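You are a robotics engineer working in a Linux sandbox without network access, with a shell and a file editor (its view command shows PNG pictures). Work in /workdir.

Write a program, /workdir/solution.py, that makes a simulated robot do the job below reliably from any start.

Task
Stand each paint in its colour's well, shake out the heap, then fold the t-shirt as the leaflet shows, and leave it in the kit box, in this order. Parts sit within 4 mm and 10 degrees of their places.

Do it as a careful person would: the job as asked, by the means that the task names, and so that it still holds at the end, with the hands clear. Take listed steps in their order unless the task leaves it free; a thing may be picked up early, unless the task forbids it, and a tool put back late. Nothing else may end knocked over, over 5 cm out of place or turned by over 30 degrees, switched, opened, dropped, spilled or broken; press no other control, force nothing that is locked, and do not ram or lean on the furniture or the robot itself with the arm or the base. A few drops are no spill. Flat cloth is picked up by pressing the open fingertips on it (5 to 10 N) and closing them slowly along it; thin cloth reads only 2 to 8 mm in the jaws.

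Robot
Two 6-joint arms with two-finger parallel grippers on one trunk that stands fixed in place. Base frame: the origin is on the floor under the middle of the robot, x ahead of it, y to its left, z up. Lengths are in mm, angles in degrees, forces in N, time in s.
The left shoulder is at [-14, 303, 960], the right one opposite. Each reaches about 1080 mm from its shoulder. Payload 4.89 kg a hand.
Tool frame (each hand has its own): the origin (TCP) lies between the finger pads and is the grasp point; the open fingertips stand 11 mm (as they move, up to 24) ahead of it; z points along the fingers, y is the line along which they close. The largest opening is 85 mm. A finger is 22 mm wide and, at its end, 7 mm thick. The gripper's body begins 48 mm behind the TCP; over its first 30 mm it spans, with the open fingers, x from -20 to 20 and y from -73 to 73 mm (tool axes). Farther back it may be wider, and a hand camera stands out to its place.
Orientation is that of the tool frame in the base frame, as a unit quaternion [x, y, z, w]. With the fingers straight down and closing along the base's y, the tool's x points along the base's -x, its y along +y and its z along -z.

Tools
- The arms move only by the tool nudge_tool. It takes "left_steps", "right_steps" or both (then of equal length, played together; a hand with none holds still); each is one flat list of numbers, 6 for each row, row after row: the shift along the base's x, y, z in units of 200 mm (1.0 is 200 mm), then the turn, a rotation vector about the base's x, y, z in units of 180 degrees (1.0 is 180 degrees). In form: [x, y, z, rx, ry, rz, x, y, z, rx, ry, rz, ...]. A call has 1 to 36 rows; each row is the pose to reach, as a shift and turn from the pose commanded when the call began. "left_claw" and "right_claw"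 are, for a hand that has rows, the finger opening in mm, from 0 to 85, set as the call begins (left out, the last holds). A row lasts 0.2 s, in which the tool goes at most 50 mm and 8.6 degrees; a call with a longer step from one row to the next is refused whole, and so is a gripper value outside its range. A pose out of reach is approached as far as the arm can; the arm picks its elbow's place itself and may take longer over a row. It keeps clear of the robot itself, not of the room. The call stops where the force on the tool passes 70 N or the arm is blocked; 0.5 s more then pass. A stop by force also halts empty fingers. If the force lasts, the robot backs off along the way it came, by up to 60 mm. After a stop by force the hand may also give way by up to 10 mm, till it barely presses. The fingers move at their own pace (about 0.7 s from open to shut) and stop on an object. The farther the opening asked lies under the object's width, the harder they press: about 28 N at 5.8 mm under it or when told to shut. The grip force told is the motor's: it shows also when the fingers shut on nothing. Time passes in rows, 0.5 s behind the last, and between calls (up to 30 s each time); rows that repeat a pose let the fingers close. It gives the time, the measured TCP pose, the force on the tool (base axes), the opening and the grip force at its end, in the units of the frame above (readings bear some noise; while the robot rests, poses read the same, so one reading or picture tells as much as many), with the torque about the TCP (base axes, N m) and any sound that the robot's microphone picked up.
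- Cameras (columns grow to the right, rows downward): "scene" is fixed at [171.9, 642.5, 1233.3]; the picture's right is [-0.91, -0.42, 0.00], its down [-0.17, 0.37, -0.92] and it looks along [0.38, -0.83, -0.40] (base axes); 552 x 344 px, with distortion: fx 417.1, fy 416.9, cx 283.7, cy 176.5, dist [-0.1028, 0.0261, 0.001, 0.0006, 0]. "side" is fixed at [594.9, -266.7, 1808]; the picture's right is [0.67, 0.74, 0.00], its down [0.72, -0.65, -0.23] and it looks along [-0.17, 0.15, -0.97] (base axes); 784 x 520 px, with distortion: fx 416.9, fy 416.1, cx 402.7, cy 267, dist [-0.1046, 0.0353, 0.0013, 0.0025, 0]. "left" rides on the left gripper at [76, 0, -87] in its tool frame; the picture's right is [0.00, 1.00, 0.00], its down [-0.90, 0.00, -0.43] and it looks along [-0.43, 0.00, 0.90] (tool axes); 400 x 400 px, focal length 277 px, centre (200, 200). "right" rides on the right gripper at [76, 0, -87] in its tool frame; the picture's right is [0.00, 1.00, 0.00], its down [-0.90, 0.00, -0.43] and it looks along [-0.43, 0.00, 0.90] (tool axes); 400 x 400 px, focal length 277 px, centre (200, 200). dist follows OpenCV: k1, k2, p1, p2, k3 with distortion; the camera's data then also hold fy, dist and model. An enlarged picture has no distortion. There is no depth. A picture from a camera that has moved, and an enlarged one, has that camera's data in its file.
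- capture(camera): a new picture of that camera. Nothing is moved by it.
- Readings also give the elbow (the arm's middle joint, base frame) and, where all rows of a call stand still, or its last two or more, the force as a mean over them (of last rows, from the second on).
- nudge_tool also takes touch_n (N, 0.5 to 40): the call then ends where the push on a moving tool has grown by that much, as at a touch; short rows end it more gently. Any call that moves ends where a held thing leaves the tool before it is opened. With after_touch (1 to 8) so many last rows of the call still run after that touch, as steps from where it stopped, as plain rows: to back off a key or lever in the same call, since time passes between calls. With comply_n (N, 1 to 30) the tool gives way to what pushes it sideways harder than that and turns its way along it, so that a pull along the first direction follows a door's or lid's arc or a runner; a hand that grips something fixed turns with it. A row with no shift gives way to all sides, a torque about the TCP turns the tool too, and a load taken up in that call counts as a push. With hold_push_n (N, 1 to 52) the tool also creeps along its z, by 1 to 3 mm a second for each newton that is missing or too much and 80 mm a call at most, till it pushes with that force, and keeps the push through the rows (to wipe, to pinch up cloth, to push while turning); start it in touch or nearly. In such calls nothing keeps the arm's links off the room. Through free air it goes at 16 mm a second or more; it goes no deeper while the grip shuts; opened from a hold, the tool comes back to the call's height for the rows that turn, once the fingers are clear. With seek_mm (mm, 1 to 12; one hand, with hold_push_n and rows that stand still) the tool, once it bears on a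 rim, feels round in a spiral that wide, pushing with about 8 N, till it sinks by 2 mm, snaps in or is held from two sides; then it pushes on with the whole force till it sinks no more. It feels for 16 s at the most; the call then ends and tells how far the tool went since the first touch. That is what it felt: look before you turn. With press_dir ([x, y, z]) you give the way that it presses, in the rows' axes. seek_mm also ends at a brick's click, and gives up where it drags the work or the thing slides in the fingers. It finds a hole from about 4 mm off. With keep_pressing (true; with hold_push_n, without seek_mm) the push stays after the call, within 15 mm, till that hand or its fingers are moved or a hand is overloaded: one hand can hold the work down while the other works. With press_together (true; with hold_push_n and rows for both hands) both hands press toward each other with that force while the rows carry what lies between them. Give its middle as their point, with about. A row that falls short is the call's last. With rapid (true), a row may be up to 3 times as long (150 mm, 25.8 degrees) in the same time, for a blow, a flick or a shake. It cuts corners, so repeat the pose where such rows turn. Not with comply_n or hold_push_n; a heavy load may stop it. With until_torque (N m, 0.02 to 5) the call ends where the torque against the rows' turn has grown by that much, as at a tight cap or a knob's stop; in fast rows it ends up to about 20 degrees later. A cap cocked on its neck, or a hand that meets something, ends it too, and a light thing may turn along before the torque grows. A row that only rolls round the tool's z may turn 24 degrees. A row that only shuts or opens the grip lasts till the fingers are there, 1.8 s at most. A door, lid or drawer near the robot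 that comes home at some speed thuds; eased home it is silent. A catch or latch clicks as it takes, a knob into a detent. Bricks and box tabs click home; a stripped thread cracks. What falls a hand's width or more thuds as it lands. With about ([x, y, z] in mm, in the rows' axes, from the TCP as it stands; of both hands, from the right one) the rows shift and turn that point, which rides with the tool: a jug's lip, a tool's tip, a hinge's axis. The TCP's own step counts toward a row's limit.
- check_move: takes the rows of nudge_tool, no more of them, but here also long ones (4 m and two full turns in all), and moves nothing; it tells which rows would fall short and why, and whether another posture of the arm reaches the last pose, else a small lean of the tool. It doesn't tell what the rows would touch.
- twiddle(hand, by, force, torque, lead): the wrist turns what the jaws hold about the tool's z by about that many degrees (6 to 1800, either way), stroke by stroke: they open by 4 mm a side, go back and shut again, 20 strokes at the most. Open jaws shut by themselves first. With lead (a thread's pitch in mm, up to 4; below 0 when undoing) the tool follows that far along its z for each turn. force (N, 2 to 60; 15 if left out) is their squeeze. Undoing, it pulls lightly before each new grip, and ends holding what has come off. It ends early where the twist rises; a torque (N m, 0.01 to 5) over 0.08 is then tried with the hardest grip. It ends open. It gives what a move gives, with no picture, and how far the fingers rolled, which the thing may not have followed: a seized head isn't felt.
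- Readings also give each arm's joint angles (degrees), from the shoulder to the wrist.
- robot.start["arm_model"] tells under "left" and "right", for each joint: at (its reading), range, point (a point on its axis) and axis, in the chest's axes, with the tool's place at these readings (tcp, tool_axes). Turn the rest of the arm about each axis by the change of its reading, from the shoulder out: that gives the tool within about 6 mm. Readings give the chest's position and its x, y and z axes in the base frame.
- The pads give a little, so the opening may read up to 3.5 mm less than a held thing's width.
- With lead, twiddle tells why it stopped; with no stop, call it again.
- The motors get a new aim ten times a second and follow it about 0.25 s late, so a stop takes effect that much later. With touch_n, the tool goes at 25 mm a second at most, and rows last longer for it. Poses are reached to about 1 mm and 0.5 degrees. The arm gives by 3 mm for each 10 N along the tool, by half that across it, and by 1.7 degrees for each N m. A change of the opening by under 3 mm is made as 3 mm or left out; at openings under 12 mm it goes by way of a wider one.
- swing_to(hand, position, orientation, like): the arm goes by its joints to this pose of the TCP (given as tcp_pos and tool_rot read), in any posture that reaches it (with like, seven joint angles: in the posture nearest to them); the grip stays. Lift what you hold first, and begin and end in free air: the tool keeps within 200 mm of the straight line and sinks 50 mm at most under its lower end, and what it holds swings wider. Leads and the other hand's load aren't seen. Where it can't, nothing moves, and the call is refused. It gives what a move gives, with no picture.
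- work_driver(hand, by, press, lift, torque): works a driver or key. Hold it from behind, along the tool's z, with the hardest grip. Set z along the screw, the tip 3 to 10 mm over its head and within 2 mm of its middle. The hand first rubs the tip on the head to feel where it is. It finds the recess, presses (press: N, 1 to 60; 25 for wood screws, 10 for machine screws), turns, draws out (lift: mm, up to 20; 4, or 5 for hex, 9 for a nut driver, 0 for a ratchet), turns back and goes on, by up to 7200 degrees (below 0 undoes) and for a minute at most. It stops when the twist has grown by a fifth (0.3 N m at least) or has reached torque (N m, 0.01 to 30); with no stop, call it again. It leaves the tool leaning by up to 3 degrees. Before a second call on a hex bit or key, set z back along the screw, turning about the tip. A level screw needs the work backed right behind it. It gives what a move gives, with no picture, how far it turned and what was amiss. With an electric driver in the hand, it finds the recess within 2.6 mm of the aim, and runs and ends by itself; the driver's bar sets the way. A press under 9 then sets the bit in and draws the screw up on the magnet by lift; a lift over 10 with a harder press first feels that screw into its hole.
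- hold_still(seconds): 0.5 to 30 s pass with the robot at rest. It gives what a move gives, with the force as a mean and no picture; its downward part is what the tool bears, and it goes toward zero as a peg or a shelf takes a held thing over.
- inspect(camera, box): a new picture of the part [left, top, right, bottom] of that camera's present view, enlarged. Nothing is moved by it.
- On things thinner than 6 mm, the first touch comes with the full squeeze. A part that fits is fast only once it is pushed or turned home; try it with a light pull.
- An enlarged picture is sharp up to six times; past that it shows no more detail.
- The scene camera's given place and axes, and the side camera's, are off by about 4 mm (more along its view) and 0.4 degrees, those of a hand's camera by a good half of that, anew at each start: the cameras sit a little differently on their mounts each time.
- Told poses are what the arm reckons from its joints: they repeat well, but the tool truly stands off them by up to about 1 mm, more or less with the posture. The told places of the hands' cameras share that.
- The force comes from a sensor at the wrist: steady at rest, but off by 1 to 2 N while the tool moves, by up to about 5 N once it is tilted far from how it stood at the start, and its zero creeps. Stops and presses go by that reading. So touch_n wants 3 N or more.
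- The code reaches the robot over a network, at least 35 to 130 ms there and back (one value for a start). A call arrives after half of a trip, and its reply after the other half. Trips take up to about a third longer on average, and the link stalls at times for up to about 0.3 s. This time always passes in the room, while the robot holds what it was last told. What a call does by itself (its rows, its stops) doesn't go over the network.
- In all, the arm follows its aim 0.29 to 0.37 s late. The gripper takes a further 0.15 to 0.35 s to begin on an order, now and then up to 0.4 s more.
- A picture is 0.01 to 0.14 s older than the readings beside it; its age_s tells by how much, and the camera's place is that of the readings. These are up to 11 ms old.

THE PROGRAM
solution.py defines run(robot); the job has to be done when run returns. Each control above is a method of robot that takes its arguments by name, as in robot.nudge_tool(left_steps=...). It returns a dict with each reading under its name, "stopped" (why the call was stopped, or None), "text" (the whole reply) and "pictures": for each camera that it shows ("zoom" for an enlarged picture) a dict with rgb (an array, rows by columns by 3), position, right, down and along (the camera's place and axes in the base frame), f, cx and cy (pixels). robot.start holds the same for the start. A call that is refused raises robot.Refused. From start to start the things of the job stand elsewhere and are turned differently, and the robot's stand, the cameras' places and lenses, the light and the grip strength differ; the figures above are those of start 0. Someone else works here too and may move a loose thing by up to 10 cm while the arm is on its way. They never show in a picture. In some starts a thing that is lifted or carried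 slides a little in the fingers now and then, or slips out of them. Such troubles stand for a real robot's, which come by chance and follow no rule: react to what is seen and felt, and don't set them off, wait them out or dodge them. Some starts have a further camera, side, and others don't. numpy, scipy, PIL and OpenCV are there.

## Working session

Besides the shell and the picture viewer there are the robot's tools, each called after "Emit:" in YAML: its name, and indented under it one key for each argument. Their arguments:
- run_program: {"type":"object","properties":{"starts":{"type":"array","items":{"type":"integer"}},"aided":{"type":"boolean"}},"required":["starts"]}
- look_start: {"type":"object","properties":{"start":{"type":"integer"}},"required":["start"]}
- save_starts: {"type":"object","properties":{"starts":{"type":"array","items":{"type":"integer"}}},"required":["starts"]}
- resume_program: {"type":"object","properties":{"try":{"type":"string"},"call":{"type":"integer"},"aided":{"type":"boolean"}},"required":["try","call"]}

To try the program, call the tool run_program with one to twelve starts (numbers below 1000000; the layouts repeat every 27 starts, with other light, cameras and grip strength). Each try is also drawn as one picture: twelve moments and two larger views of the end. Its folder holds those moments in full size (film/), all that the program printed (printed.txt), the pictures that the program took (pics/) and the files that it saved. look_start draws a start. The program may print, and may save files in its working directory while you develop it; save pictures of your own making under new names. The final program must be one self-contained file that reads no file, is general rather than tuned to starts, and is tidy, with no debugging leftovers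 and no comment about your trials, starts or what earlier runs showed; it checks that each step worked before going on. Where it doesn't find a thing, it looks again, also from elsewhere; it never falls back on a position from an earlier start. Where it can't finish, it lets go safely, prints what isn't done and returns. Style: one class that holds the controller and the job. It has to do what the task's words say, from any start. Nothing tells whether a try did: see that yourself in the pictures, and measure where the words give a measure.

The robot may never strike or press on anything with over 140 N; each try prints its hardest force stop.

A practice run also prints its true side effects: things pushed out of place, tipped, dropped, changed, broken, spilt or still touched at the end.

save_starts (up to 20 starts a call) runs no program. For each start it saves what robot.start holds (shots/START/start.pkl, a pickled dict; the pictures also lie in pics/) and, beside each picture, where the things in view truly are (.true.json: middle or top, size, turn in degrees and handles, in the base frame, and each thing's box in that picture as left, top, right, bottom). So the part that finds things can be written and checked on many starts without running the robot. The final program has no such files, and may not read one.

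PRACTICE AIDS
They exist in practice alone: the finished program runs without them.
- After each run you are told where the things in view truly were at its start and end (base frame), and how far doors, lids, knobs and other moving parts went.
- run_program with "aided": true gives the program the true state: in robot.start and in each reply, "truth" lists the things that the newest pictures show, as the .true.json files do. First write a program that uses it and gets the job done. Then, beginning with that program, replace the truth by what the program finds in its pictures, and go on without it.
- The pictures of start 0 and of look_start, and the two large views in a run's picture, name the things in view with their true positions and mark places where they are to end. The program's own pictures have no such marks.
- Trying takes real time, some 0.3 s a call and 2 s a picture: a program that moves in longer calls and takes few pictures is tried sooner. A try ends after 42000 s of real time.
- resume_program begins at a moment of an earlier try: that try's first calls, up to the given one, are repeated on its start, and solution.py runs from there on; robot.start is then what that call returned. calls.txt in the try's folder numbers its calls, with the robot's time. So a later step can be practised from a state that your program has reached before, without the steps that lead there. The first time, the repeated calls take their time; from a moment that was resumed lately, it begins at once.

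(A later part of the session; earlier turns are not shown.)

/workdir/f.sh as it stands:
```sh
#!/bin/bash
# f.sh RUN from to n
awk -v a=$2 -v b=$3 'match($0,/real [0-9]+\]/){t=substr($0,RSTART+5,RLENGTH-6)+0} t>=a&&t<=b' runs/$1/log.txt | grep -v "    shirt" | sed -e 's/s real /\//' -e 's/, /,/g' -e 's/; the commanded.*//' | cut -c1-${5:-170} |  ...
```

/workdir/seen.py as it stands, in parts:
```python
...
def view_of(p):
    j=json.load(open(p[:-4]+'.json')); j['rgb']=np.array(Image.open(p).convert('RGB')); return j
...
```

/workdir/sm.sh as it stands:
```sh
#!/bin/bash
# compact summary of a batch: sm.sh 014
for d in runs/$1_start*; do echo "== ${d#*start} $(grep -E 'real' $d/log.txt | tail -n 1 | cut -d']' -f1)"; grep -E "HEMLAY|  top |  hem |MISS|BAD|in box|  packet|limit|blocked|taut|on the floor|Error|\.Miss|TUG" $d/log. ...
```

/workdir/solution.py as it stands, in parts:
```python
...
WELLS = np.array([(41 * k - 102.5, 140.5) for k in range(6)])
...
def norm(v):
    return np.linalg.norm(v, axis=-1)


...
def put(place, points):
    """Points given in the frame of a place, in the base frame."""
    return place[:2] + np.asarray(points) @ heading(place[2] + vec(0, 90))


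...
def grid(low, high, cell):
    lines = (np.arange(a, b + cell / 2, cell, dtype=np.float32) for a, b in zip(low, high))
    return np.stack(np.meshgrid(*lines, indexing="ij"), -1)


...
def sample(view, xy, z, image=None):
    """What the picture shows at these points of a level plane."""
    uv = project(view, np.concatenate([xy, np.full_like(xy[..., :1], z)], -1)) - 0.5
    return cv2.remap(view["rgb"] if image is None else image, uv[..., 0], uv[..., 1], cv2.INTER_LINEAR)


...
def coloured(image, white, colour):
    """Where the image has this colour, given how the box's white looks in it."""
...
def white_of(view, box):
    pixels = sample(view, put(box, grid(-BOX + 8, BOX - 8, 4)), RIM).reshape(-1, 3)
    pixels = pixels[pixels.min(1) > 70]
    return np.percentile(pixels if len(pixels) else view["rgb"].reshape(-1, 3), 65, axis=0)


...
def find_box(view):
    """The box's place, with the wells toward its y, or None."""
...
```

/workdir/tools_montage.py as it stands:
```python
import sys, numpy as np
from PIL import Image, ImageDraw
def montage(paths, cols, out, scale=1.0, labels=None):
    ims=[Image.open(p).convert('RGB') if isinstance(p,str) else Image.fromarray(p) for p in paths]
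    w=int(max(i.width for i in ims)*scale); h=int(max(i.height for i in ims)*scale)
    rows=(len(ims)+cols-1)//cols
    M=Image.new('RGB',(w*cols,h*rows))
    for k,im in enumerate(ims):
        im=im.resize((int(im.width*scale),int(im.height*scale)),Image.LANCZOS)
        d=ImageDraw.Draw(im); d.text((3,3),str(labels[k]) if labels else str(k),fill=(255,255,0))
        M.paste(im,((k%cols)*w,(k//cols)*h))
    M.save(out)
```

```bash
cd /workdir; ./sm.sh 014; cat fake3.py; ls runs/014_start116; ls runs/014_start116/pics | wc -l
```

```text
== 108 [367.3s real 6155
h(inf a33)|@1144 MISS the t-shirt slipped or caught|h(16.2 a43)|@3067 MISS the fingers do not get hold of the t-shirt|h(15.8 a43)|h(inf p376 a39)|T 472|@4891 MISS the t-shirt slipped or caught|h(inf a30)| if time.time() - self.t0 > self.limit: raise TimeoutError|TimeoutError|
== 110 [445.0s real 6336
@498 MISS the black paint or its well is not where it was|@521 MISS the black paint or its well is not where it was|@546 MISS the black paint or its well is not where it was|@568 MISS the black paint or its well is not where it was|h(inf p64 a34)|h(inf a47)|T 472|h(1.8 a108)| top 111 [246. 249.]| W2|h(2.1 a146)| top -3 [201. 234.]| WV|h(1.6 a147)| top 2 [240. 226.]| W1F|h(1.1 a147)| top -3 [215. 224.]|@6336 MISS the fingers do not get hold of the t-shirt|<run_path>.Miss: the fingers do not get hold of the t-shirt|
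== 111 [374.2s real 6067
h(inf a34)|h(inf p240 a48)|T 515|h(13.1 p7128 a100)|T 485|h(1.4 a107)| top 115 [238. 256.]| W1F|h(1.3 a144)| top 1 [204. 242.]| WP|h(1.4 a142)| top 4 [205. 229.]| W2| if time.time() - self.t0 > self.limit: raise TimeoutError|TimeoutError|
== 114 [397.9s real 5957
@167 MISS the green paint slipped out of the fingers|@216 MISS the green paint slipped out of the fingers|@472 MISS the blue paint slipped out of the fingers|@576 MISS the black paint slipped out of the fingers|h(inf p24 a32)|h(inf a48)|T 509|h(13.4 p7172 a104)|T 516|@3319 MISS the t-shirt slipped or caught|h(inf a31)|h(10.5 a39)|T 372| if time.time() - self.t0 > self.limit: raise TimeoutError|TimeoutError|
== 116 [414.6s real 6475
h(inf p56 a34)|h(inf a42)|T 470|h(1.8 a104)| top 117 [248. 246.]| WP|h(1.4 a139)| top 4 [189. 202.]| WQ|h(1.2 a146)| top 6 [242. 242.]| packet [313. 108. -13.] 209 [175. 213.]| in box 176 210 fill 0.88 print 6032 [ -88. -165.] [88. 45.]|
== 121 [360.4s real 5976
h(inf a33)|h(inf p744 a47)| 2 (right hand): limit at 70 N (the readings are from after t|T 498|h(13.2 p7388 a103)|T 486|h(3.2 a103)| top 119 [235. 258.]| WV|h(1.9 a140)| top 8 [186. 242.]| W1|h(1.7 a138)| top 5 [193. 197.]| W2F| if time.time() - self.t0 > self.limit: raise TimeoutError|TimeoutError|
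== 122 [358.4s real 6104
h(inf a32)|h(10.6 a54)|T 514|h(13.7 p7580 a98)|T 447|h(1.3 a106)| top 113 [233. 236.]| WS|h(1.1 a140)| top 8 [201. 216.]| W1F|h(1.2 a143)| top 2 [203. 222.]| WV| if time.time() - self.t0 > self.limit: raise TimeoutError|TimeoutError|
== 124 [390.0s real 5975
h(inf a32)|h(inf a45)|T 514|h(13.6 p6524 a94)|T 489|h(1.2 p4 a103)| top 124 [240. 247.]| WQ|h(1.7 a145)| top 0 [203. 239.]| W2|h(0.8 a144)| top 0 [191. 241.]| WP|h(1.1 a144)| top 0 [196. 239.]| if min() < 215: raise TimeoutError #dev|TimeoutError|
== 125 [394.5s real 6237
h(inf a33)|h(11.8 a50)|T 515|h(13.3 p7164 a101)|T 478|h(1.8 a109)| top 104 [232. 241.]| W0|h(0.9 a139)| top 2 [185. 201.]| WS|h(1.0 a143)| top 2 [188. 243.]| W2F| if time.time() - self.t0 > self.limit: raise TimeoutError|TimeoutError|
== 126 [475.6s real 7201
h(inf a30)|h(inf a44)|T 467|h(2.6 a96)| top 139 [242. 244.]| W1|h(3.3 a138)| top 6 [186. 209.]| WP|h(2.3 a137)| top 10 [199. 207.]| W1F|h(2.6 a140)| top 6 [226. 218.]| packet [261. 101. -0.] 208 [214. 175.]| in box 186 225 fill 0.88 print 7504 [ -90. -163.] [92. 71.]|
== 129 [366.6s real 6019
h(inf a34)|h(9.0 a49)| 1 (right hand): limit at 70 N (the readings are from after t|T 504|h(12.5 p6936 a97)|T 494|h(1.7 a102)| top 122 [237. 251.]| W2|h(1.2 a137)| top 8 [195. 186.]| W1F|h(1.4 a144)| top 9 [211. 240.]| WQ| if time.time() - self.t0 > self.limit: raise TimeoutError|TimeoutError|
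== 131 [363.9s real 5935
h(inf a34)|h(inf a44)|T 515|h(13.8 p7796 a99)|T 482|h(1.3 a106)| top 114 [238. 257.]| W1F|h(1.1 a143)| top -2 [202. 208.]| WV|h(1.1 a145)| top -4 [199. 243.]| W2|h(1.1 a145)| top 0 [205. 241.]| if min() < 215: raise TimeoutError #dev|TimeoutError|
# dry run of the whole job with a scripted cloth
from fake2 import *
import traceback
class Fake3(Fake2):
    def __init__(s,i):
        super().__init__(i); t=s.T['yellow t-shirt']; c=K.vec(*t['centre'][:2]); tip=K.vec(*t['own_corners'][2][:2])
        hull=np.float32([*(c+95*K.heading(np.arange(0,360,20))),tip+20*K.unit(tip-c)]); s.cloth=cv2.convexHull(hull)[:,0]; s.stage=0; s.job=None; s.clothheld=False; s.inbox=False
    def nudge_tool(s,**kw):
        kw=dict(kw); closing=[h for h in S.SIDE if kw.get(h+'_claw')==0]; opening=[h for h in S.SIDE if kw.get(h+'_claw',0)>10]
        if closing: s.clothheld=True
        elif opening and s.clothheld: s.clothheld=False; s.next()
        if 'touch_n' in kw and 'left_steps' in kw and 'right_steps' in kw:
            for h in S.SIDE: n=len(kw[h+'_steps'])//6; kw[h+'_steps']=kw[h+'_steps'][:6*max(1,n//2)]
        bar=kw.get('left_claw')==40 and s.q('left')[2]<775 and abs(S.local(s.box,s.q('left')[:2])[1]-141.5)<8
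        keep=s.held.get('left') if 'left_claw' not in kw else None
        if bar: q=s.q('left'); kw['left_claw']=55
        st=super().nudge_tool(**kw)
        if bar: s.held['left']=('box',S.local(q[[0,1,3]],s.box[:2]),s.box[2]-q[3])
        return st
    def next(s):
        sp=s.job.spot; P=lambda p: S.put(sp,np.array(p,float))
        flat=S.SHIRT
        shapes=[[(50,-250),(130,-110),(260,30),(320,205),(200,140),(70,-60)],
                [(0,-265),(0,265),(90,220),(150,120),(335,130),(320,80),(200,-100),(80,-200)],
                [(5,-245),(5,245),(40,240),(60,160),(365,160),(365,-160),(60,-160),(40,-240)],
                flat, np.minimum(flat,(999,90)), np.clip(flat,(0,-90),(999,90)), np.clip(flat,(0,-90),(218,90)), None]
        import inspect; st=[f.function for f in inspect.stack()]
        if 'recover' in st or 'lift_one' in st: k=0
        elif 'lift_two' in st: k=1 if s.stage==1 else 2
        elif 'lift_hem' in st: k=3
        else: k=s.stage
        sh=shapes[k]; s.stage=k+1; s.cloth=None if sh is None else P(sh); s.inbox=sh is None
if __name__=='__main__':
    for k in (map(int,sys.argv[1:]) if len(sys.argv)>1 else range(27)):
        f=Fake3(k); j=f.job=S.Job(f); j.zooms=False; t0=S.time.time()
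        try: j.work()
        except Exception: print(k,traceback.format_exc()[-400:])
        log=open('log.txt').read()
        print(k,round(f.st['t']),'%.0fs'%(S.time.time()-t0),j.spot,j.hub,j.park[:2],'stage',f.stage,'miss',log.count('MISS'),'slides',log.count('slid to'),'leaf',int(f.margin),'plans',[l.split()[1] for l in log.splitlines() if l.startswith('  plan')],len(f.warn),'; '.join(' '.join(map(str,w))[:130] for w in f.warn[:2]))
calls.txt
film
film.png
log.txt
pics
printed.txt
solution.py
140
```

```bash
cd /workdir; cat mz3.py; python mz3.py 014 116,126 0.55; grep -h TRUTH runs/014_start1{16,26}/log.txt; cat runs/014_start116/printed.txt | tail -30 | cut -c1-400
```

```text
import glob,sys,re
from tools_montage import montage
import numpy as np
# last flat, fold1, fold2, packet, in box (first attempt)
b=sys.argv[1]; starts=sys.argv[2].split(','); sc=float(sys.argv[3]); n=int(sys.argv[4]) if len(sys.argv)>4 else 5
att=int(sys.argv[5]) if len(sys.argv)>5 else 0
ps=[];ls=[]
for s in starts:
    z=sorted(glob.glob(f'runs/{b}_start{s}/pics/*zoom.png'))
    k=0; ends=[]
    for l in open(f'runs/{b}_start{s}/log.txt'):
        if re.match(r'\[.*?\] seen ',l): k+=1
        if l.startswith('  TRUTH'): k+=1; ends.append(k)
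    e=ends[att] if len(ends)>att else k
    for p in z[e-n:e]: ps.append(p); ls.append(s+' '+p.split('/')[-1][:3])
montage(ps,n,'view/m.png',scale=sc,labels=ls)
  TRUTH {'name': 'yellow t-shirt', 'centre': [450.0, 367.0, 763.0], 'corners': [[377.0, 440.0, 785.0], [372.0, 292.0, 784.0], [549.0, 287.0, 757.0], [552.0, 448.0, 750.0]], 'top_z': 795.0, 'own_corners': [[549.0, 404.0, 750.0], [537.0, 342.0, 750.0], [463.0, 403.0, 754.0], [477.0, 373.0, 763.0]], 'lies_open': 0.22, 'neck': [557.0, 376.0, 747.0]}
  TRUTH {'name': 'yellow t-shirt', 'centre': [434.0, 363.0, 760.0], 'corners': [[344.0, 291.0, 770.0], [555.0, 291.0, 747.0], [554.0, 436.0, 764.0], [344.0, 448.0, 771.0]], 'top_z': 786.0, 'own_corners': [[525.0, 404.0, 750.0], [508.0, 291.0, 750.0], [471.0, 376.0, 753.0], [469.0, 339.0, 756.0]], 'lies_open': 0.26, 'neck': [548.0, 347.0, 747.0]}
```

View /workdir/runs/014_start116/film.png

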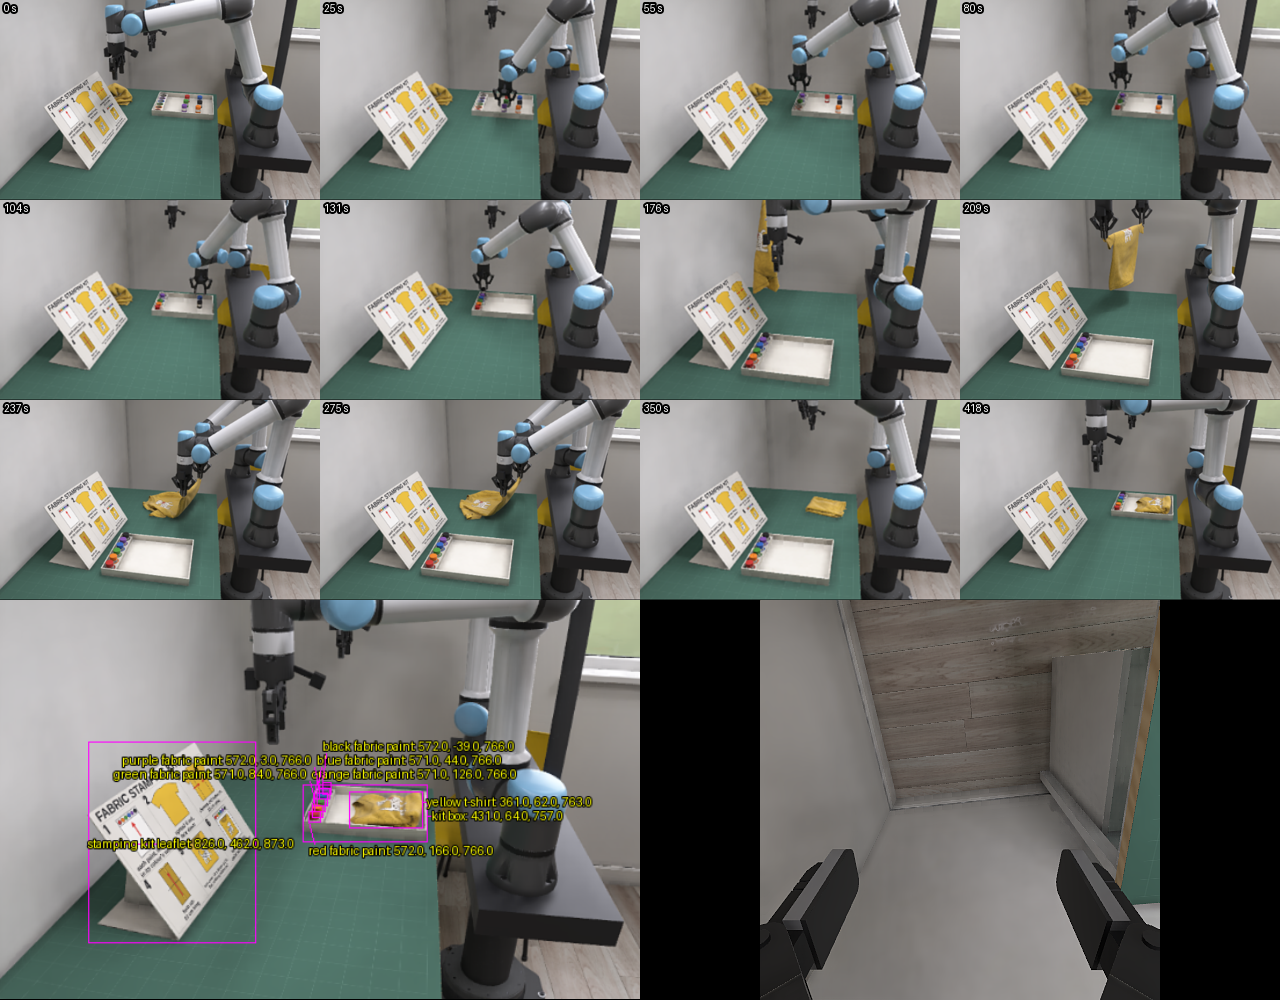

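View /workdir/view/m.png

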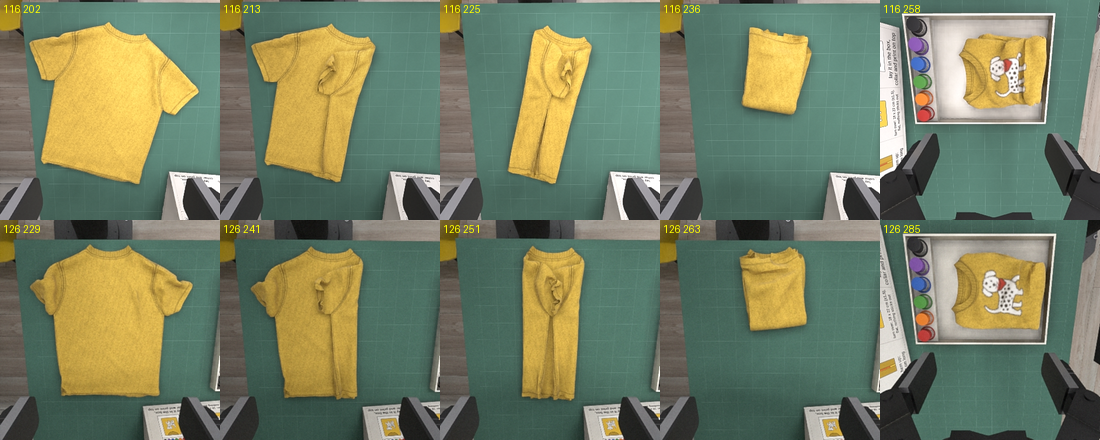

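```bash
cd /workdir; ./f.sh 014_start110 5900 6400 30 200; ./f.sh 014_start116 5200 6500 60 150; cat exp.py | head -60
```

```text
[417.9/5923] pinched L[441,-82,771,22,0,0] o4.0 F[-0.6,0.1,-0.7] R[704,-33,771,1,0,0] o2.4 F[0.0,0.0,-0.3]
[421.1/6031] laid L[409,131,779,-19,0,-1] o4.0 F[0.6,-0.6,0.4] R[701,81,778,2,0,0] o2.4 F[-0.8,-0.5,0.3]
[426.4/6099] seen L[526,111,1259,0,-12,0] o85.2 F[-0.6,0.3,-0.7] R[580,-480,1121,-7,0,0] o28.3 F[0.2,0.9,-0.4]
  edge [-79,-75,-72,-71,-71,-73,-74,-75]
  expect width 170.74 OK
  strip [298. 105.   2.] 431.35113417154554
  plan 32 {'left': (array([714.,177.,765.,-88.,  1.,-20.]),array([332.,174.,783.,-88., -8.,-14.])),'right': (array([717., 55.,763., 92., -0.,  0.]),array([333., 44.,784., 92.,  0.,  0.]))}
[433.2/6133] pressed [2.4 8.4] L[714,176,768,-89,1,-20] o36.0 F[0.1,-0.8,1.6] R[718,55,768,91,0,0] o36.8 F[-1.4,0.0,8.0]
[434.2/6157] pressed [4.5 6.9] L[714,176,768,-89,1,-20] o36.0 F[0.2,-1.0,3.7] R[718,55,768,91,0,0] o36.4 F[-0.5,0.8,6.5]
[435.2/6175] pressed [5.2 6.8] L[714,176,768,-88,1,-20] o36.0 F[0.0,-1.3,4.4] R[718,55,768,91,0,0] o36.4 F[-0.6,0.8,6.4]
[437.2/6215] pinched L[713,177,773,-88,1,-20] o3.1 F[-0.4,-0.4,-1.0] R[718,54,773,91,0,0] o0.0 F[-0.6,0.2,0.2]
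[440.6/6272] pressed [5.7] L[713,177,774,-88,1,-20] o3.1 F[-0.2,-0.3,-0.9] R[718,55,768,91,0,0] o43.9 F[0.2,-1.2,5.3]
[442.8/6306] pinched L[713,177,774,-88,1,-20] o3.1 F[-0.2,-0.2,-1.2] R[716,55,772,91,0,0] o0.0 F[0.0,0.3,0.4]
[445.0/6336] MISS the fingers do not get hold of the t-shirt L[713,177,774,-88,1,-20] o3.1 F[-0.3,-0.2,-1.3] R[716,55,773,92,0,0] o52.4 F[-0.1,0.3,-0.3]
Traceback (most recent call last):
  File "solution.py",line 1180,in run
    job.work()
    ~~~~~~~~^^
  File "solution.py",line 1160,in work
    self.pack_shirt()
    ~~~~~~~~~~~~~~~^^
  File "solution.py",line 1139,in pack_shirt
    raise Miss(reason)
<run_path>.Miss: the fingers do not get hold of the t-shirt


[338.0/5204] pressed [5.9 5.8] L[734,76,766,-103,0,0] o36.8 F[-1.4,0.5,6.4] R[706,-42,768,77,4,20] o36.0 F[-0.6,-0.4,4.4]
[340.5/5396] pinched L[733,77,771,-103,0,0] o5.6 F[-0.7,-0.1,0.0] R[706,-42,774,77,4,20] o2.9 F[-0.6,-0.2,-1.4]
[345.0/5622] laid L[362,161,785,-103,0,0] o5.6 F[0.1,-1.1,1.3] R[332,34,783,77,6,15] o2.9 F[0.2,1.1,-0.3]
[350.3/5784] seen L[540,71,1259,0,-12,0] o85.1 F[-1.0,-1.1,0.9] R[580,-480,1120,-7,0,0] o28.0 F[0.1,-0.1,-0.3]
  packet [313. 108. -13.] 209 [175. 213.]
  expect length 209.26 OK
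[353.1/5794] box at [518. 566. -90.] goal [520. 363. -90.] L[492,622,1049,90,0,-12] o85.1 F[-0.2,0.2,1.1] R[580,-480,1120,-7,0,0] o28.0 F[0.2,-0.5,-0.
[360.4/5816] bar L[659,587,771,90,0,0] o54.1 F[2.0,-0.6,3.7] R[580,-480,1120,-7,0,0] o28.0 F[0.1,-0.1,-0.1]
[363.5/5835] slid to [520. 363. -90.] L[662,384,768,90,0,0] o54.1 F[1.5,0.6,0.8] R[580,-480,1120,-7,0,0] o28.0 F[0.2,-0.3,-0.1]
[368.8/5852] box at [517. 366. -90.] goal [520. 363. -90.] L[495,419,1049,90,0,-12] o85.1 F[-0.5,0.9,0.7] R[580,-480,1120,-7,0,0] o28.0 F[0.3,-0.1,0.0
  plan 1 {'left': (array([ 514., 119., 763.,-103.,  -2.,  -8.]),array([404.,426.,790.,-90.,  0.,  0.])),'right': (array([489.,  9.,764., 77.,  4., 20.
[376.2/5935] pressed [8.6 7. ] L[514,118,770,-103,-2,-8] o44.8 F[-0.9,0.1,9.2] R[490,10,771,77,5,20] o44.5 F[-0.7,-0.6,5.7]
[378.6/6066] pinched L[514,118,775,-103,-2,-8] o8.8 F[-0.5,-0.3,3.0] R[490,9,776,77,4,20] o7.7 F[-0.2,0.9,-0.5]
[383.1/6203] over box L[596,424,1054,-90,0,-1] o8.8 F[-0.7,-9.3,0.2] R[593,301,1053,90,5,20] o7.2 F[-0.4,8.4,-2.0]
[386.8/6300] laid L[405,426,790,-90,0,0] o8.8 F[1.5,-12.0,4.0] R[404,299,790,90,5,20] o7.2 F[-0.1,12.8,-1.0]
  TRUTH {'name': 'yellow t-shirt','centre': [450.0,367.0,763.0],'corners': [[377.0,440.0,785.0],[372.0,292.0,784.0],[549.0,287.0,757.0],[552.0,448.0,7
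  expect place 8177 OK
  in box 176 210 fill 0.88 print 6032 [ -88. -165.] [88. 45.]
  expect width 176.0 OK
  expect length 210.0 OK
  expect outline 0.88 OK
  expect print 6032 OK
  expect place 1.0 OK
[396.3/6401] box at [517. 366. -90.] goal [431.  59. -90.] L[493,423,1048,90,0,-12] o85.1 F[-1.0,0.6,0.5] R[580,-480,1120,-6,0,0] o36.5 F[0.3,0.0,-0.2
[405.4/6422] bar L[660,346,771,-90,0,0] o54.1 F[3.4,1.2,1.4] R[579,-480,1120,-6,0,0] o36.5 F[0.4,0.0,0.1]
[409.3/6461] slid to [431.  59. -90.] L[573,40,770,-90,0,0] o54.1 F[0.0,0.7,0.0] R[580,-480,1120,-6,0,0] o36.5 F[0.4,0.0,0.1]
[414.6/6475] box at [433.  64. -90.] goal [431.  59. -90.] L[406,2,1048,-90,0,12] o85.1 F[1.1,0.4,0.0] R[580,-480,1120,-6,0,0] o36.5 F[0.4,-0.2,0.1]
[414.6/6475] HOME [433.   64.1 -89.9] [431.5  58.7 -89.6] L[406,2,1048,-90,0,12] o85.1 F[1.1,0.4,0.0] R[580,-480,1120,-6,0,0] o36.5 F[0.4,-0.2,0.1]


FAST = 85
HOLD = 280
#  start: lay end, slack, fold order, closing, hem pinch
VAR = {0: ('back', 5, 'cuff', 'perp', 'perp'), 20: ('plain', 5, 'hem', 'perp', 'wide'), 12: ('back', 30, 'three', 'perp', 'wide'),
       6: ('plain', 30, 'cuff', 'para', 'perp'), 3: ('back', 5, 'hem', 'para', 'wide'), 8: ('fling', 5, 'three', 'para', 'perp'),
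       23: ('back', 15, 'cuff', 'perp', 'wide'), 14: ('plain', 15, 'hem', 'perp', 'perp'), 18: ('fling', 15, 'three', 'perp', 'perp'),
       7: ('back', 15, 'three', 'para', 'wide'), 1: ('fling', 5, 'cuff', 'para', 'wide'), 13: ('back', 5, 'hem', 'perp', 'perp')}
BOXES = {0: (421, -195), 20: (499, -127), 12: (359, -24), 6: (454, -55), 3: (600, -18), 8: (429, 59), 23: (550, 143), 14: (543, 123), 18: (461, 93), 7: (353, 42), 1: (463, 46), 13: (469, 41)}
MAP = grid((100, -100), (1100, 1200), 4)


class Exp(Core):
    def pinch(self, hand, q, width=30, via=(), layers=2):
        for attempt in range(2):
            self.move({hand: [*via, q + 60 * RISE]}, claws={hand: width}, step=FAST, rest=1)
            via = ()
            zero = self.force(hand)[2]
            self.move({hand: [q + 12 * RISE, q + 5 * RISE, q + (0.5 * layers - attempt) * RISE]}, step=30)
            for _ in range(3):
                push = self.force(hand)[2] - zero
                self.log('pressed %.1f' % push)
                if push > 3: break
                self.move({hand: self.at(hand) - 1.5 * RISE})
            if width > 40 or attempt: self.grip({hand: 0}, 2, hold_push_n=7)
            else: self.grip({hand: 0})
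            self.log('pinched')
            if self.state[hand + '_opening'] > 1.6: return True
        return False

    def spot(self, view):
        free = cv2.morphologyEx(green(sample(view, MAP, TABLE)).astype(np.uint8), cv2.MORPH_CLOSE, disc(3))
        self.room = 4 * (cv2.distanceTransform(free, cv2.DIST_L2, 5) - cv2.distanceTransform(1 - free, cv2.DIST_L2, 5))
        shape = along(OUTLINE + np.where(OUTLINE[:, 1:] > 300, (0, 15), 0), 30)
        places = grid((190, 150), (500, 750), 10).reshape(-1, 2)
        best = None
        for angle in range(-20, 21, 10):
            frame = np.array([heading(angle + 90), heading(angle)])
            cell = np.int32((places[:, None] + shape @ frame - MAP[0, 0]) / 4)
            room = self.room[cell[..., 0].clip(0, 249), cell[..., 1].clip(0, 324)].min(1)
            far = norm(places + vec(-220, 420) @ frame - foot('right')[:2])
            tight = norm(places + vec(-220, 60) @ frame - vec(150, 400))
            near = norm(places + vec(0, 70) @ frame - foot('left')[:2])
            cost = 10 * np.maximum(28 - room, 0) + np.maximum(far - 960, 0) * 2 + np.maximum(far - 850, 0) * 0.2 + 0.2 * excess(330, near) + excess(220, near) + 0.6 * excess(220, tight) + abs(angle) * 0.8 - 0.2 * np.minimum(room, 50)
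            k = cost.argmin()
            if best is None or cost[k] < best[0]: best = cost[k], places[k], angle, room[k], far[k], near[k]
        self.note('spot', best)
        self.neck, self.angle = best[1].astype(float), best[2]

    def pair(self, v, height, span, near=None):
        """Both hands across the working place, v from the collar line."""
        mid = self.neck + v * heading(self.angle)
        goals = {}
        for hand, s in SIDE.items():
            xy = mid + s * span / 2 * heading(self.angle + 90)
            yaw = natural(hand, xy, self.angle - 90 * s - self.inward[hand])
            goals[hand] = stance(hand, xy, height, yaw, 30, goals.get('left'), near and near[hand])
        return goals

    def apart(self):
```

```bash
cd /workdir; cat src013/x_cloth.py | grep -A12 "^HEMS" | cut -c1-420; for d in runs/01[34]_*; do if grep -q "  strip" $d/log.txt; then echo "== ${d#runs/} $(grep variant $d/log.txt)"; grep -E "  side |  edge|  strip|  packet|in box|expect width" $d/log.txt | head -9 | sed -e 's/  */ /g' -e 's/\.0//g' | cut -c1-90 | tr '\n' '|'; echo; fi; done
```

```text
HEMS = dict(F=dict(speed=120), R=dict(speed=148, keys='run', start=-90), D=dict(speed=45, keys='drag', start=-110), DF=dict(speed=140, keys='drag', start=-110),
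            B=dict(brush=1, shake=0), E=dict(top=350, shake=0), TP=dict(twist=35), TM=dict(twist=-35), Q=dict(top=-20, shake=0, rest=0, speed=148))
BASE = dict(hems='F R F', hem='F', inset=13, across=-28, more=0, turn=0, over=0, arch=0.35, open=28, u=60, carry=45, lower=30, redo=0)
VAR = {0: dict(hems='F B R'), 1: dict(hems='R TP F', turn=50, redo=1), 4: dict(hems='D TM F', inset=18, across=-20), 5: dict(hems='DF E R', more=8, carry=80, lower=70, redo=1),
       7: dict(hems='B F R', open=20), 9: dict(hems='E DF F', across=-40, u=70), 10: dict(hems='TP Q F', turn=50, carry=80, lower=70), 11: dict(hems='TM R DF', over=3, redo=1),
       12: dict(hems='Q D F', inset=10, open=20), 15: dict(hems='B DF R', turn=50, more=8, u=70), 20: dict(hems='E F B', over=-3, more=8, redo=1), 22: dict(hems='R D E', arch=0.42, carry=80, lower=70)}


def run(robot):
    np.set_printoptions(legacy='1.25', suppress=True)
    job = Job(robot)
    try:
        job.work()
== 013_start101 variant 20 {'hems': 'E F B', 'over': -3, 'more': 8, 'redo': 1}
 side 1 [[138, 183], [413, 145]] [[120, -36], [413, 41]]| edge [82, 78, 74, 71, 73, 77, 83, 90]| side -1 [[133, -168], [405, -129]] [[120, 36], [405, -57]]| edge [-61, -56, -52, -50, -51, -63, -77, -86]| expect width 178.69 OK| strip [273. -10. 3.] 424.20571852883216| packet [263. 5. 3.] 207 [218. 166.]| in box 166 231 fill 0.88 print 7720 [ -80. -131.] [92. 99.]| expect width 166.3 OK|
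== 013_start85 variant 4 {'hems': 'D TM F', 'inset': 18, 'across': -20}
 side 1 [[119, 174], [407, 143]] [[119, -20], [407, 37]]| edge [52, 59, 63, 66, 69, 71, 76, 79]| side -1 [[107, -163], [404, -130]] [[107, 20], [404, -50]]| edge [-73, -76, -77, -80, -84, -87, -90, -95]| expect width 187.22 OK| strip [226. 18. 5.] 446.21145833921497| packet [217. 10. 5.] 222 [226. 185.]| in box 184 216 fill 0.87 print 6640 [-100. -151.] [84. 65.]| expect width 184 OK|
== 013_start86 variant 5 {'hems': 'DF E R', 'more': 8, 'carry': 80, 'lower': 70, 'redo': 1}
 side 1 [[136, 173], [411, 146]] [[120, -36], [411, 34]]| edge [63, 64, 64, 66, 70, 73, 75, 77]| side -1 [[127, -162], [414, -122]] [[120, 36], [414, -58]]| edge [-63, -63, -61, -59, -59, -70, -76, -85]| expect width 174.89 OK| strip [279. -31. 3.] 421171595756839| packet [257. -31. 3.] 218 [223. 178.]| in box 178 214 fill 0.90 print 7120 [-100. -141.] [78. 73.]| expect width 178 OK|
== 013_start88 variant 7 {'hems': 'B F R', 'open': 20}
 side 1 [[131, 169], [412, 143]] [[120, -28], [412, 37]]| edge [64, 62, 61, 65, 68, 72, 77, 82]| side -1 [[126, -183], [403, -124]] [[120, 28], [403, -56]]| edge [-70, -72, -71, -71, -75, -77, -79, -83]| expect width 177.64 OK| strip [243. -8. -11.] 424523521864085| packet [229. -1. -11.] 211 [183. 217.]| in box 194 212 fill 0.81 print 7140 [-100. -147.] [94. 65.]| expect width 194 OK|
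== 013_start90 variant 9 {'hems': 'E DF F', 'across': -40, 'u': 70}
 side 1 [[119, 181], [413, 146]] [[119, -40], [413, 34]]| edge [54, 58, 60, 61, 67, 70, 74, 78]| side -1 [[112, -149], [406, -126]] [[112, 40], [406, -54]]| edge [-46, -46, -48, -57, -60, -71, -84, -96]| expect width 184.47 OK| strip [239. -25. 4.] 437.1734079906847| packet [210. -26. 4.] 223 [225. 186.]| in box 212 221 fill 0.58 print 0 [-122. -129.] [98. 85.]| expect width 211.74 BAD|
== 013_start91 variant 10 {'hems': 'TP Q F', 'turn': 50, 'carry': 80, 'lower': 70}
 side 1 [[139, 178], [411, 148]] [[120, -28], [411, 32]]| edge [74, 73, 73, 75, 78, 81, 82, 82]| side -1 [[129, -190], [410, -128]] [[120, 28], [410, -52]]| edge [-73, -75, -77, -77, -79, -81, -83, -86]| expect width 181.24 OK| strip [238. -9. -13.] 429601153391251| packet [220. 0. -13.] 217 [187. 221.]| in box 196 212 fill 0.89 print 6928 [-104. -137.] [92. 75.]| expect width 196 BAD|
== 013_start92 variant 11 {'hems': 'TM R DF', 'over': 3, 'redo': 1}
 side 1 [[129, 185], [409, 146]] [[120, -28], [409, 28]]| edge [73, 73, 74, 73, 76, 77, 77, 78]| side -1 [[113, -194], [405, -130]] [[113, 28], [405, -44]]| edge [-83, -81, -80, -78, -78, -78, -79, -83]| expect width 1693 OK| strip [235. 39. 2.] 426.3776249554393| packet [222. 41. 2.] 207 [216. 174.]| in box 182 195 fill 0.87 print 6116 [ -96. -141.] [84. 63.]| expect width 182.42 OK|
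== 013_start93 variant 12 {'hems': 'Q D F', 'inset': 10, 'open': 20}
 side 1 [[131, 180], [410, 146]] [[120, -28], [410, 34]]| edge [68, 68, 67, 70, 73, 76, 79, 85]| side -1 [[110, -179], [402, -133]] [[110, 28], [402, -47]]| edge [-70, -74, -74, -75, -75, -79, -85, -89]| expect width 176.96 OK| strip [210. -50. 2.] 442.63040678338336| packet [205. -55. 2.] 222 [226. 179.]| in box 192 210 fill 0.85 print 6660 [ -94. -143.] [98. 67.]| expect width 191.84 OK|
== 013_start96 variant 15 {'hems': 'B DF R', 'turn': 50, 'more': 8, 'u': 70}
 side 1 [[133, 170], [411, 149]] [[120, -36], [411, 31]]| edge [60, 60, 57, 57, 58, 62, 68, 69]| side -1 [[128, -166], [408, -118]] [[120, 36], [408, -62]]| edge [-56, -60, -61, -62, -67, -70, -77, -87]| expect width 187.46 OK| strip [272. -57. 1.] 431.3509668200116| packet [264. -54. 1.] 213 [180. 218.]| in box 191 217 fill 0.84 print 7360 [ -90. -137.] [104. 79.]| expect width 191.23 OK|
== 014_start110 variant 2 {'hems': 'W2 WV W1F', 'turn': 40}
 side 1 [[160, 197], [410, 147]] [[120, -28], [410, 43]]| edge [88, 85, 81, 78, 80, 85, 87, 92]| side -1 [[144, -186], [410, -144]] [[120, 28], [410, -30]]| edge [-79, -75, -72, -71, -71, -73, -74, -75]| expect width 170.74 OK| strip [298. 105. 2.] 431.35113417154554|
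== 014_start116 variant 8 {'hems': 'WP WQ W1', 'more': 8}
 side 1 [[134, 212], [410, 146]] [[120, -36], [410, 44]]| edge [86, 87, 83, 80, 81, 85, 90, 94]| side -1 [[127, -211], [409, -144]] [[120, 45], [409, -30]]| edge [-78, -77, -77, -76, -76, -77, -79, -80]| expect width 165.31 OK| strip [314. 108. -13.] 429.104447425755| packet [313. 108. -13.] 209 [175. 213.]| in box 176 210 fill 0.88 print 6032 [ -88. -165.] [88. 45.]| expect width 176 OK|
== 014_start126 variant 18 {'hems': 'W1 WP W1F', 'carry': 80, 'lower': 70, 'open': 20}
 side 1 [[134, 200], [412, 143]] [[120, -28], [412, 47]]| edge [86, 84, 79, 79, 80, 83, 83, 86]| side -1 [[125, -191], [415, -128]] [[120, 28], [415, -46]]| edge [-73, -79, -79, -78, -80, -82, -83, -85]| expect width 175.6 OK| strip [265. 91. -0.] 429.28918230434994| packet [261. 101. -0.] 208 [214. 175.]| in box 186 225 fill 0.88 print 7504 [ -90. -163.] [92. 71.]| expect width 185.56 OK|
```

```bash
cd /workdir; python mz3.py 013 85,86,88,90,91,92,93,96,101 0.5 4
```

```text
(no output)
```

View /workdir/view/m.png

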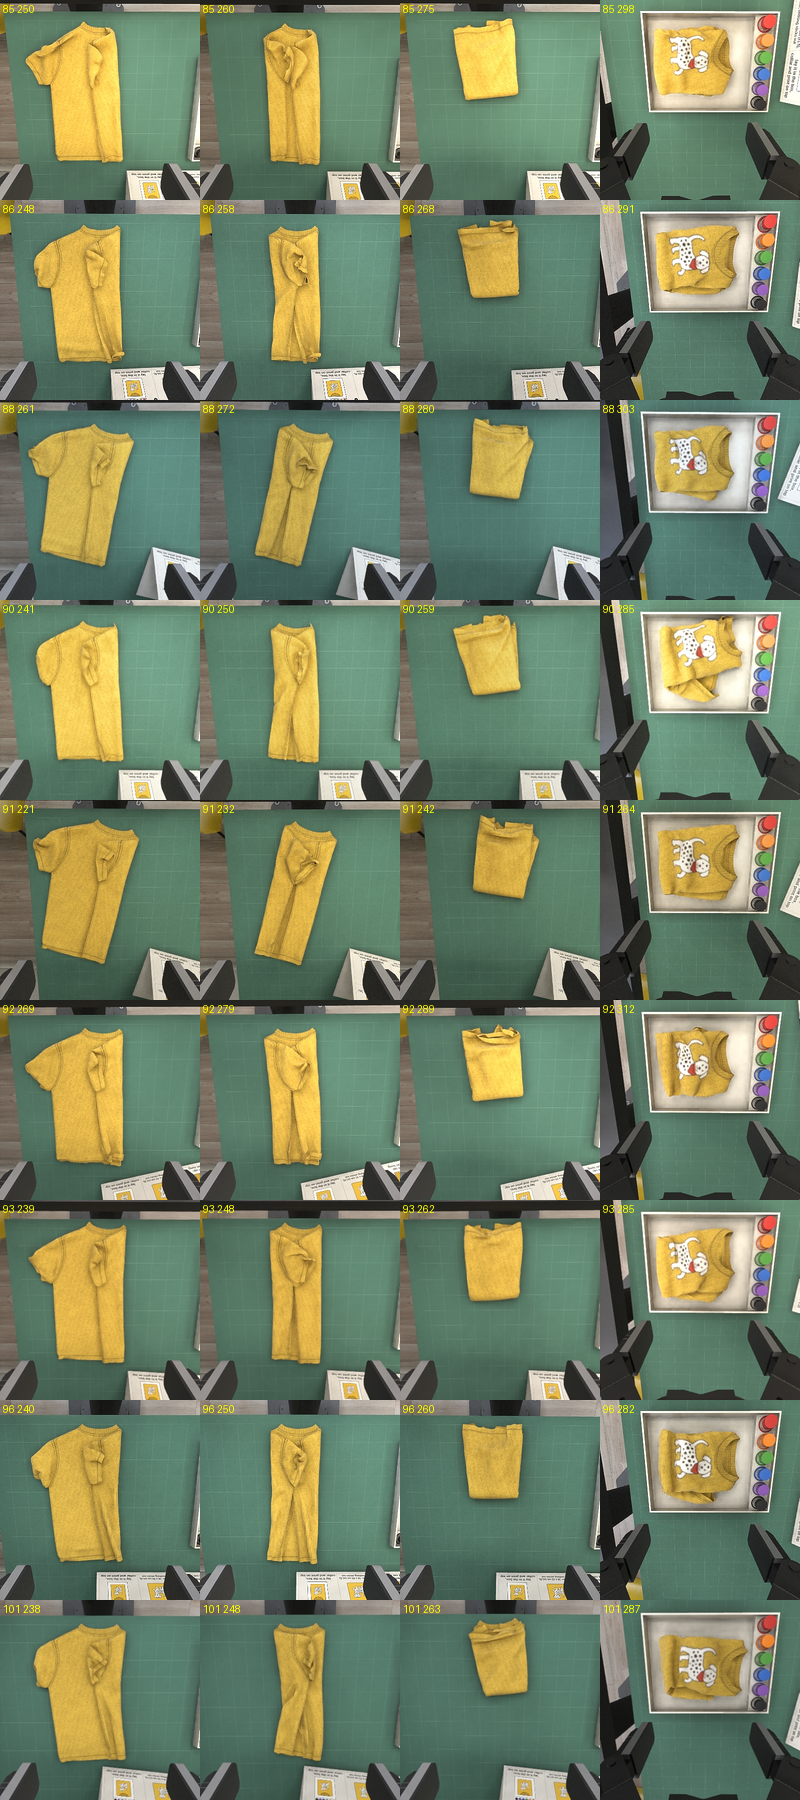

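```bash
cd /workdir; ./f.sh 014_start110 440 620 14 170; grep -n "capture" runs/014_start110/calls.txt | sed -n 18,30p | cut -c1-80; ls runs/014_start110/pics | grep png | sed -n 18,32p | tr '\n' ' '; cat seen.py | head -40
```

```text
[141.3/460] down [426.9 183.  798.9  68.2   0.    0. ] L[427,183,799,68,0,0] o30.0 F[-0.8,0.1,2.0] R[581,-480,1120,-6,0,0] o85.2 F[-0.4,0.1,0.1]
[147.8/480] box [520.2  31.8  68.4] loose {'black': [-106.0,-145.0]} L[523,-30,1048,-112,4,11] o85.2 F[-0.5,0.5,-0.3] R[581,-480,1120,-7,0,0] o85.2 F[-0.6,0.0,0.3]
[153.0/498] MISS the black paint or its well is not where it was L[588,-190,890,-111,0,0] o44.4 F[-0.8,0.2,0.2] R[580,-480,1120,-7,0,0] o85.2 F[-0.5,0.0,0.1]
[154.9/505] box [520.   31.9  68.5] loose {'black': [-106.0,-144.0]} L[523,-30,1050,-112,4,11] o85.2 F[-0.6,-0.2,-0.2] R[581,-479,1120,-6,0,0] o85.2 F[-0.1,-0.2,0.0]
[159.8/521] MISS the black paint or its well is not where it was L[587,-190,890,-112,0,0] o43.9 F[-1.0,0.2,-0.1] R[580,-479,1120,-7,0,0] o85.2 F[-0.4,-0.2,0.0]
[162.5/531] box [519.9  31.7  68.5] loose {'black': [-107.0,-144.0]} L[523,-29,1050,-111,4,11] o85.2 F[-0.2,-0.2,-0.1] R[580,-479,1120,-6,0,0] o85.2 F[-0.4,0.3,0.1]
[167.6/546] MISS the black paint or its well is not where it was L[587,-192,891,-111,0,0] o43.9 F[-0.6,0.3,0.3] R[580,-479,1120,-7,0,0] o85.2 F[-0.5,0.2,-0.1]
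[169.7/552] box [520.   32.4  68.5] loose {'black': [-107.0,-146.0]} L[523,-30,1049,-111,4,11] o84.8 F[-0.3,0.1,-0.2] R[580,-479,1120,-6,0,0] o85.2 F[-0.1,0.0,0.2]
[175.0/568] MISS the black paint or its well is not where it was L[589,-191,891,-111,0,0] o44.9 F[-0.6,-0.1,0.2] R[580,-479,1120,-7,0,0] o85.2 F[-0.2,0.4,0.3]
[178.2/576] box [523.4  35.1  68.3] loose {} L[580,480,1120,7,0,0] o44.9 F[-0.4,0.0,0.0] R[564,76,1049,69,-5,-11] o85.2 F[-0.8,0.0,0.4]
[178.2/576] PAINTS DONE L[580,480,1120,7,0,0] o44.9 F[-0.4,0.0,0.0] R[564,76,1049,69,-5,-11] o85.2 F[-0.8,0.0,0.4]
[182.3/587] box at [520.  32.  69.] goal [520. 560. -90.] L[526,-27,1049,-112,4,11] o84.8 F[-0.6,0.5,0.1] R[580,-480,1120,-6,0,0] o85.2 F[-0.3,-0.2,-0.2]
[191.8/610] bar L[396,102,769,69,0,0] o54.0 F[-2.1,0.7,2.1] R[580,-480,1120,-6,0,0] o85.2 F[0.0,0.2,-0.2]

64:64 104.7 s capture
66:66 106.7 s capture
75:75 122.9 s capture
77:77 127.6 s capture
79:79 129.6 s capture
88:88 147.9 s capture
90:90 150.6 s capture
92:92 153.1 s capture
94:94 155.0 s capture
96:96 157.7 s capture
98:98 159.9 s capture
100:100 162.6 s capture
102:102 165.3 s capture
062_left.png 064_left.png 067_left.png 078_left.png 081_left.png 083_left.png 094_left.png 097_left.png 099_left.png 110_left.png 112_left.png 115_left.png 117_left.png 119_left.png 121_left.png # loads the 'seen' pictures of a batch with the truth beside them
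import glob,re,json,ast,numpy as np
from PIL import Image
def view_of(p):
    j=json.load(open(p[:-4]+'.json')); j['rgb']=np.array(Image.open(p).convert('RGB')); return j
def seen(run):
    pics=sorted(glob.glob(f'runs/{run}/pics/*.png')); z=[i for i,p in enumerate(pics) if p.endswith('zoom.png')]
    L=open(f'runs/{run}/log.txt').read().splitlines(); k=0; out=[]
    for i,l in enumerate(L):
        if re.match(r'\[.*?\] seen ',l):
            if k>=len(z): break
            m=re.match(r'    shirt (\[\[.*\]\]) (\[.*\]) (\S+) (\S+)',L[i+1]) if i+1<len(L) else None
            out.append(dict(pic=pics[z[k]-1],zoom=pics[z[k]],corners=np.array(ast.literal_eval(m[1])) if m else None,neck=np.array(ast.literal_eval(m[2])) if m else None,open=float(m[3]) if m else None,next=L[i+2] if i+2<len(L) else ''))
            k+=1
        if l.startswith('  TRUTH'): k+=1
    return out
```

```bash
cd /workdir; cat > t6.py <<'E'
import solution as S, numpy as np, cv2, glob
from seen import view_of
ims=[]
for n in ('110_left','115_left'):
    v=view_of(f'runs/014_start110/pics/{n}.png'); box=S.find_box(v); w=S.white_of(v,box)
    xy=S.put(box,S.grid((-130,100),(130,180),0.25)); im=S.sample(v,xy,S.LID); ims.append(im.transpose(1,0,2))
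    for k,c in enumerate(S.PAINTS):
        p=S.put(box,S.WELLS[k]+S.grid((-11,-11),(11,11),1)); i=S.sample(v,p,S.LID); lid=S.norm(S.grid((-11,-11),(11,11),1))<10.5
        print(n,c,[round(S.coloured(i,w,cc)[lid].mean(),2) for cc in (c,)],np.percentile((i[lid]/w).max(1),(4,50,96)).round(2))
from PIL import Image; Image.fromarray(np.vstack(ims)).save('view/m.png')
E
python t6.py
```

```text
110_left red [np.float64(1.0)] [0.97 0.99 1.02]
110_left orange [np.float64(1.0)] [1.26 1.29 1.3 ]
110_left green [np.float64(1.0)] [0.88 0.9  0.93]
110_left blue [np.float64(1.0)] [1.14 1.17 1.19]
110_left purple [np.float64(1.0)] [1.08 1.1  1.12]
110_left black [np.float64(0.74)] [0.51 0.53 0.55]Traceback (most recent call last):
  File "/workdir/t6.py", line 5, in <module>
    v=view_of(f'runs/014_start110/pics/{n}.png'); box=S.find_box(v); w=S.white_of(v,box)
                                                                       ~~~~~~~~~~^^^^^^^
  File "/workdir/solution.py", line 338, in white_of
    pixels = sample(view, put(box, grid(-BOX + 8, BOX - 8, 4)), RIM).reshape(-1, 3)
                          ~~~^^^^^^^^^^^^^^^^^^^^^^^^^^^^^^^^^
  File "/workdir/solution.py", line 70, in put
    return place[:2] + np.asarray(points) @ heading(place[2] + vec(0, 90))
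           ~~~~~^^^^
TypeError: 'NoneType' object is not subscriptable
```

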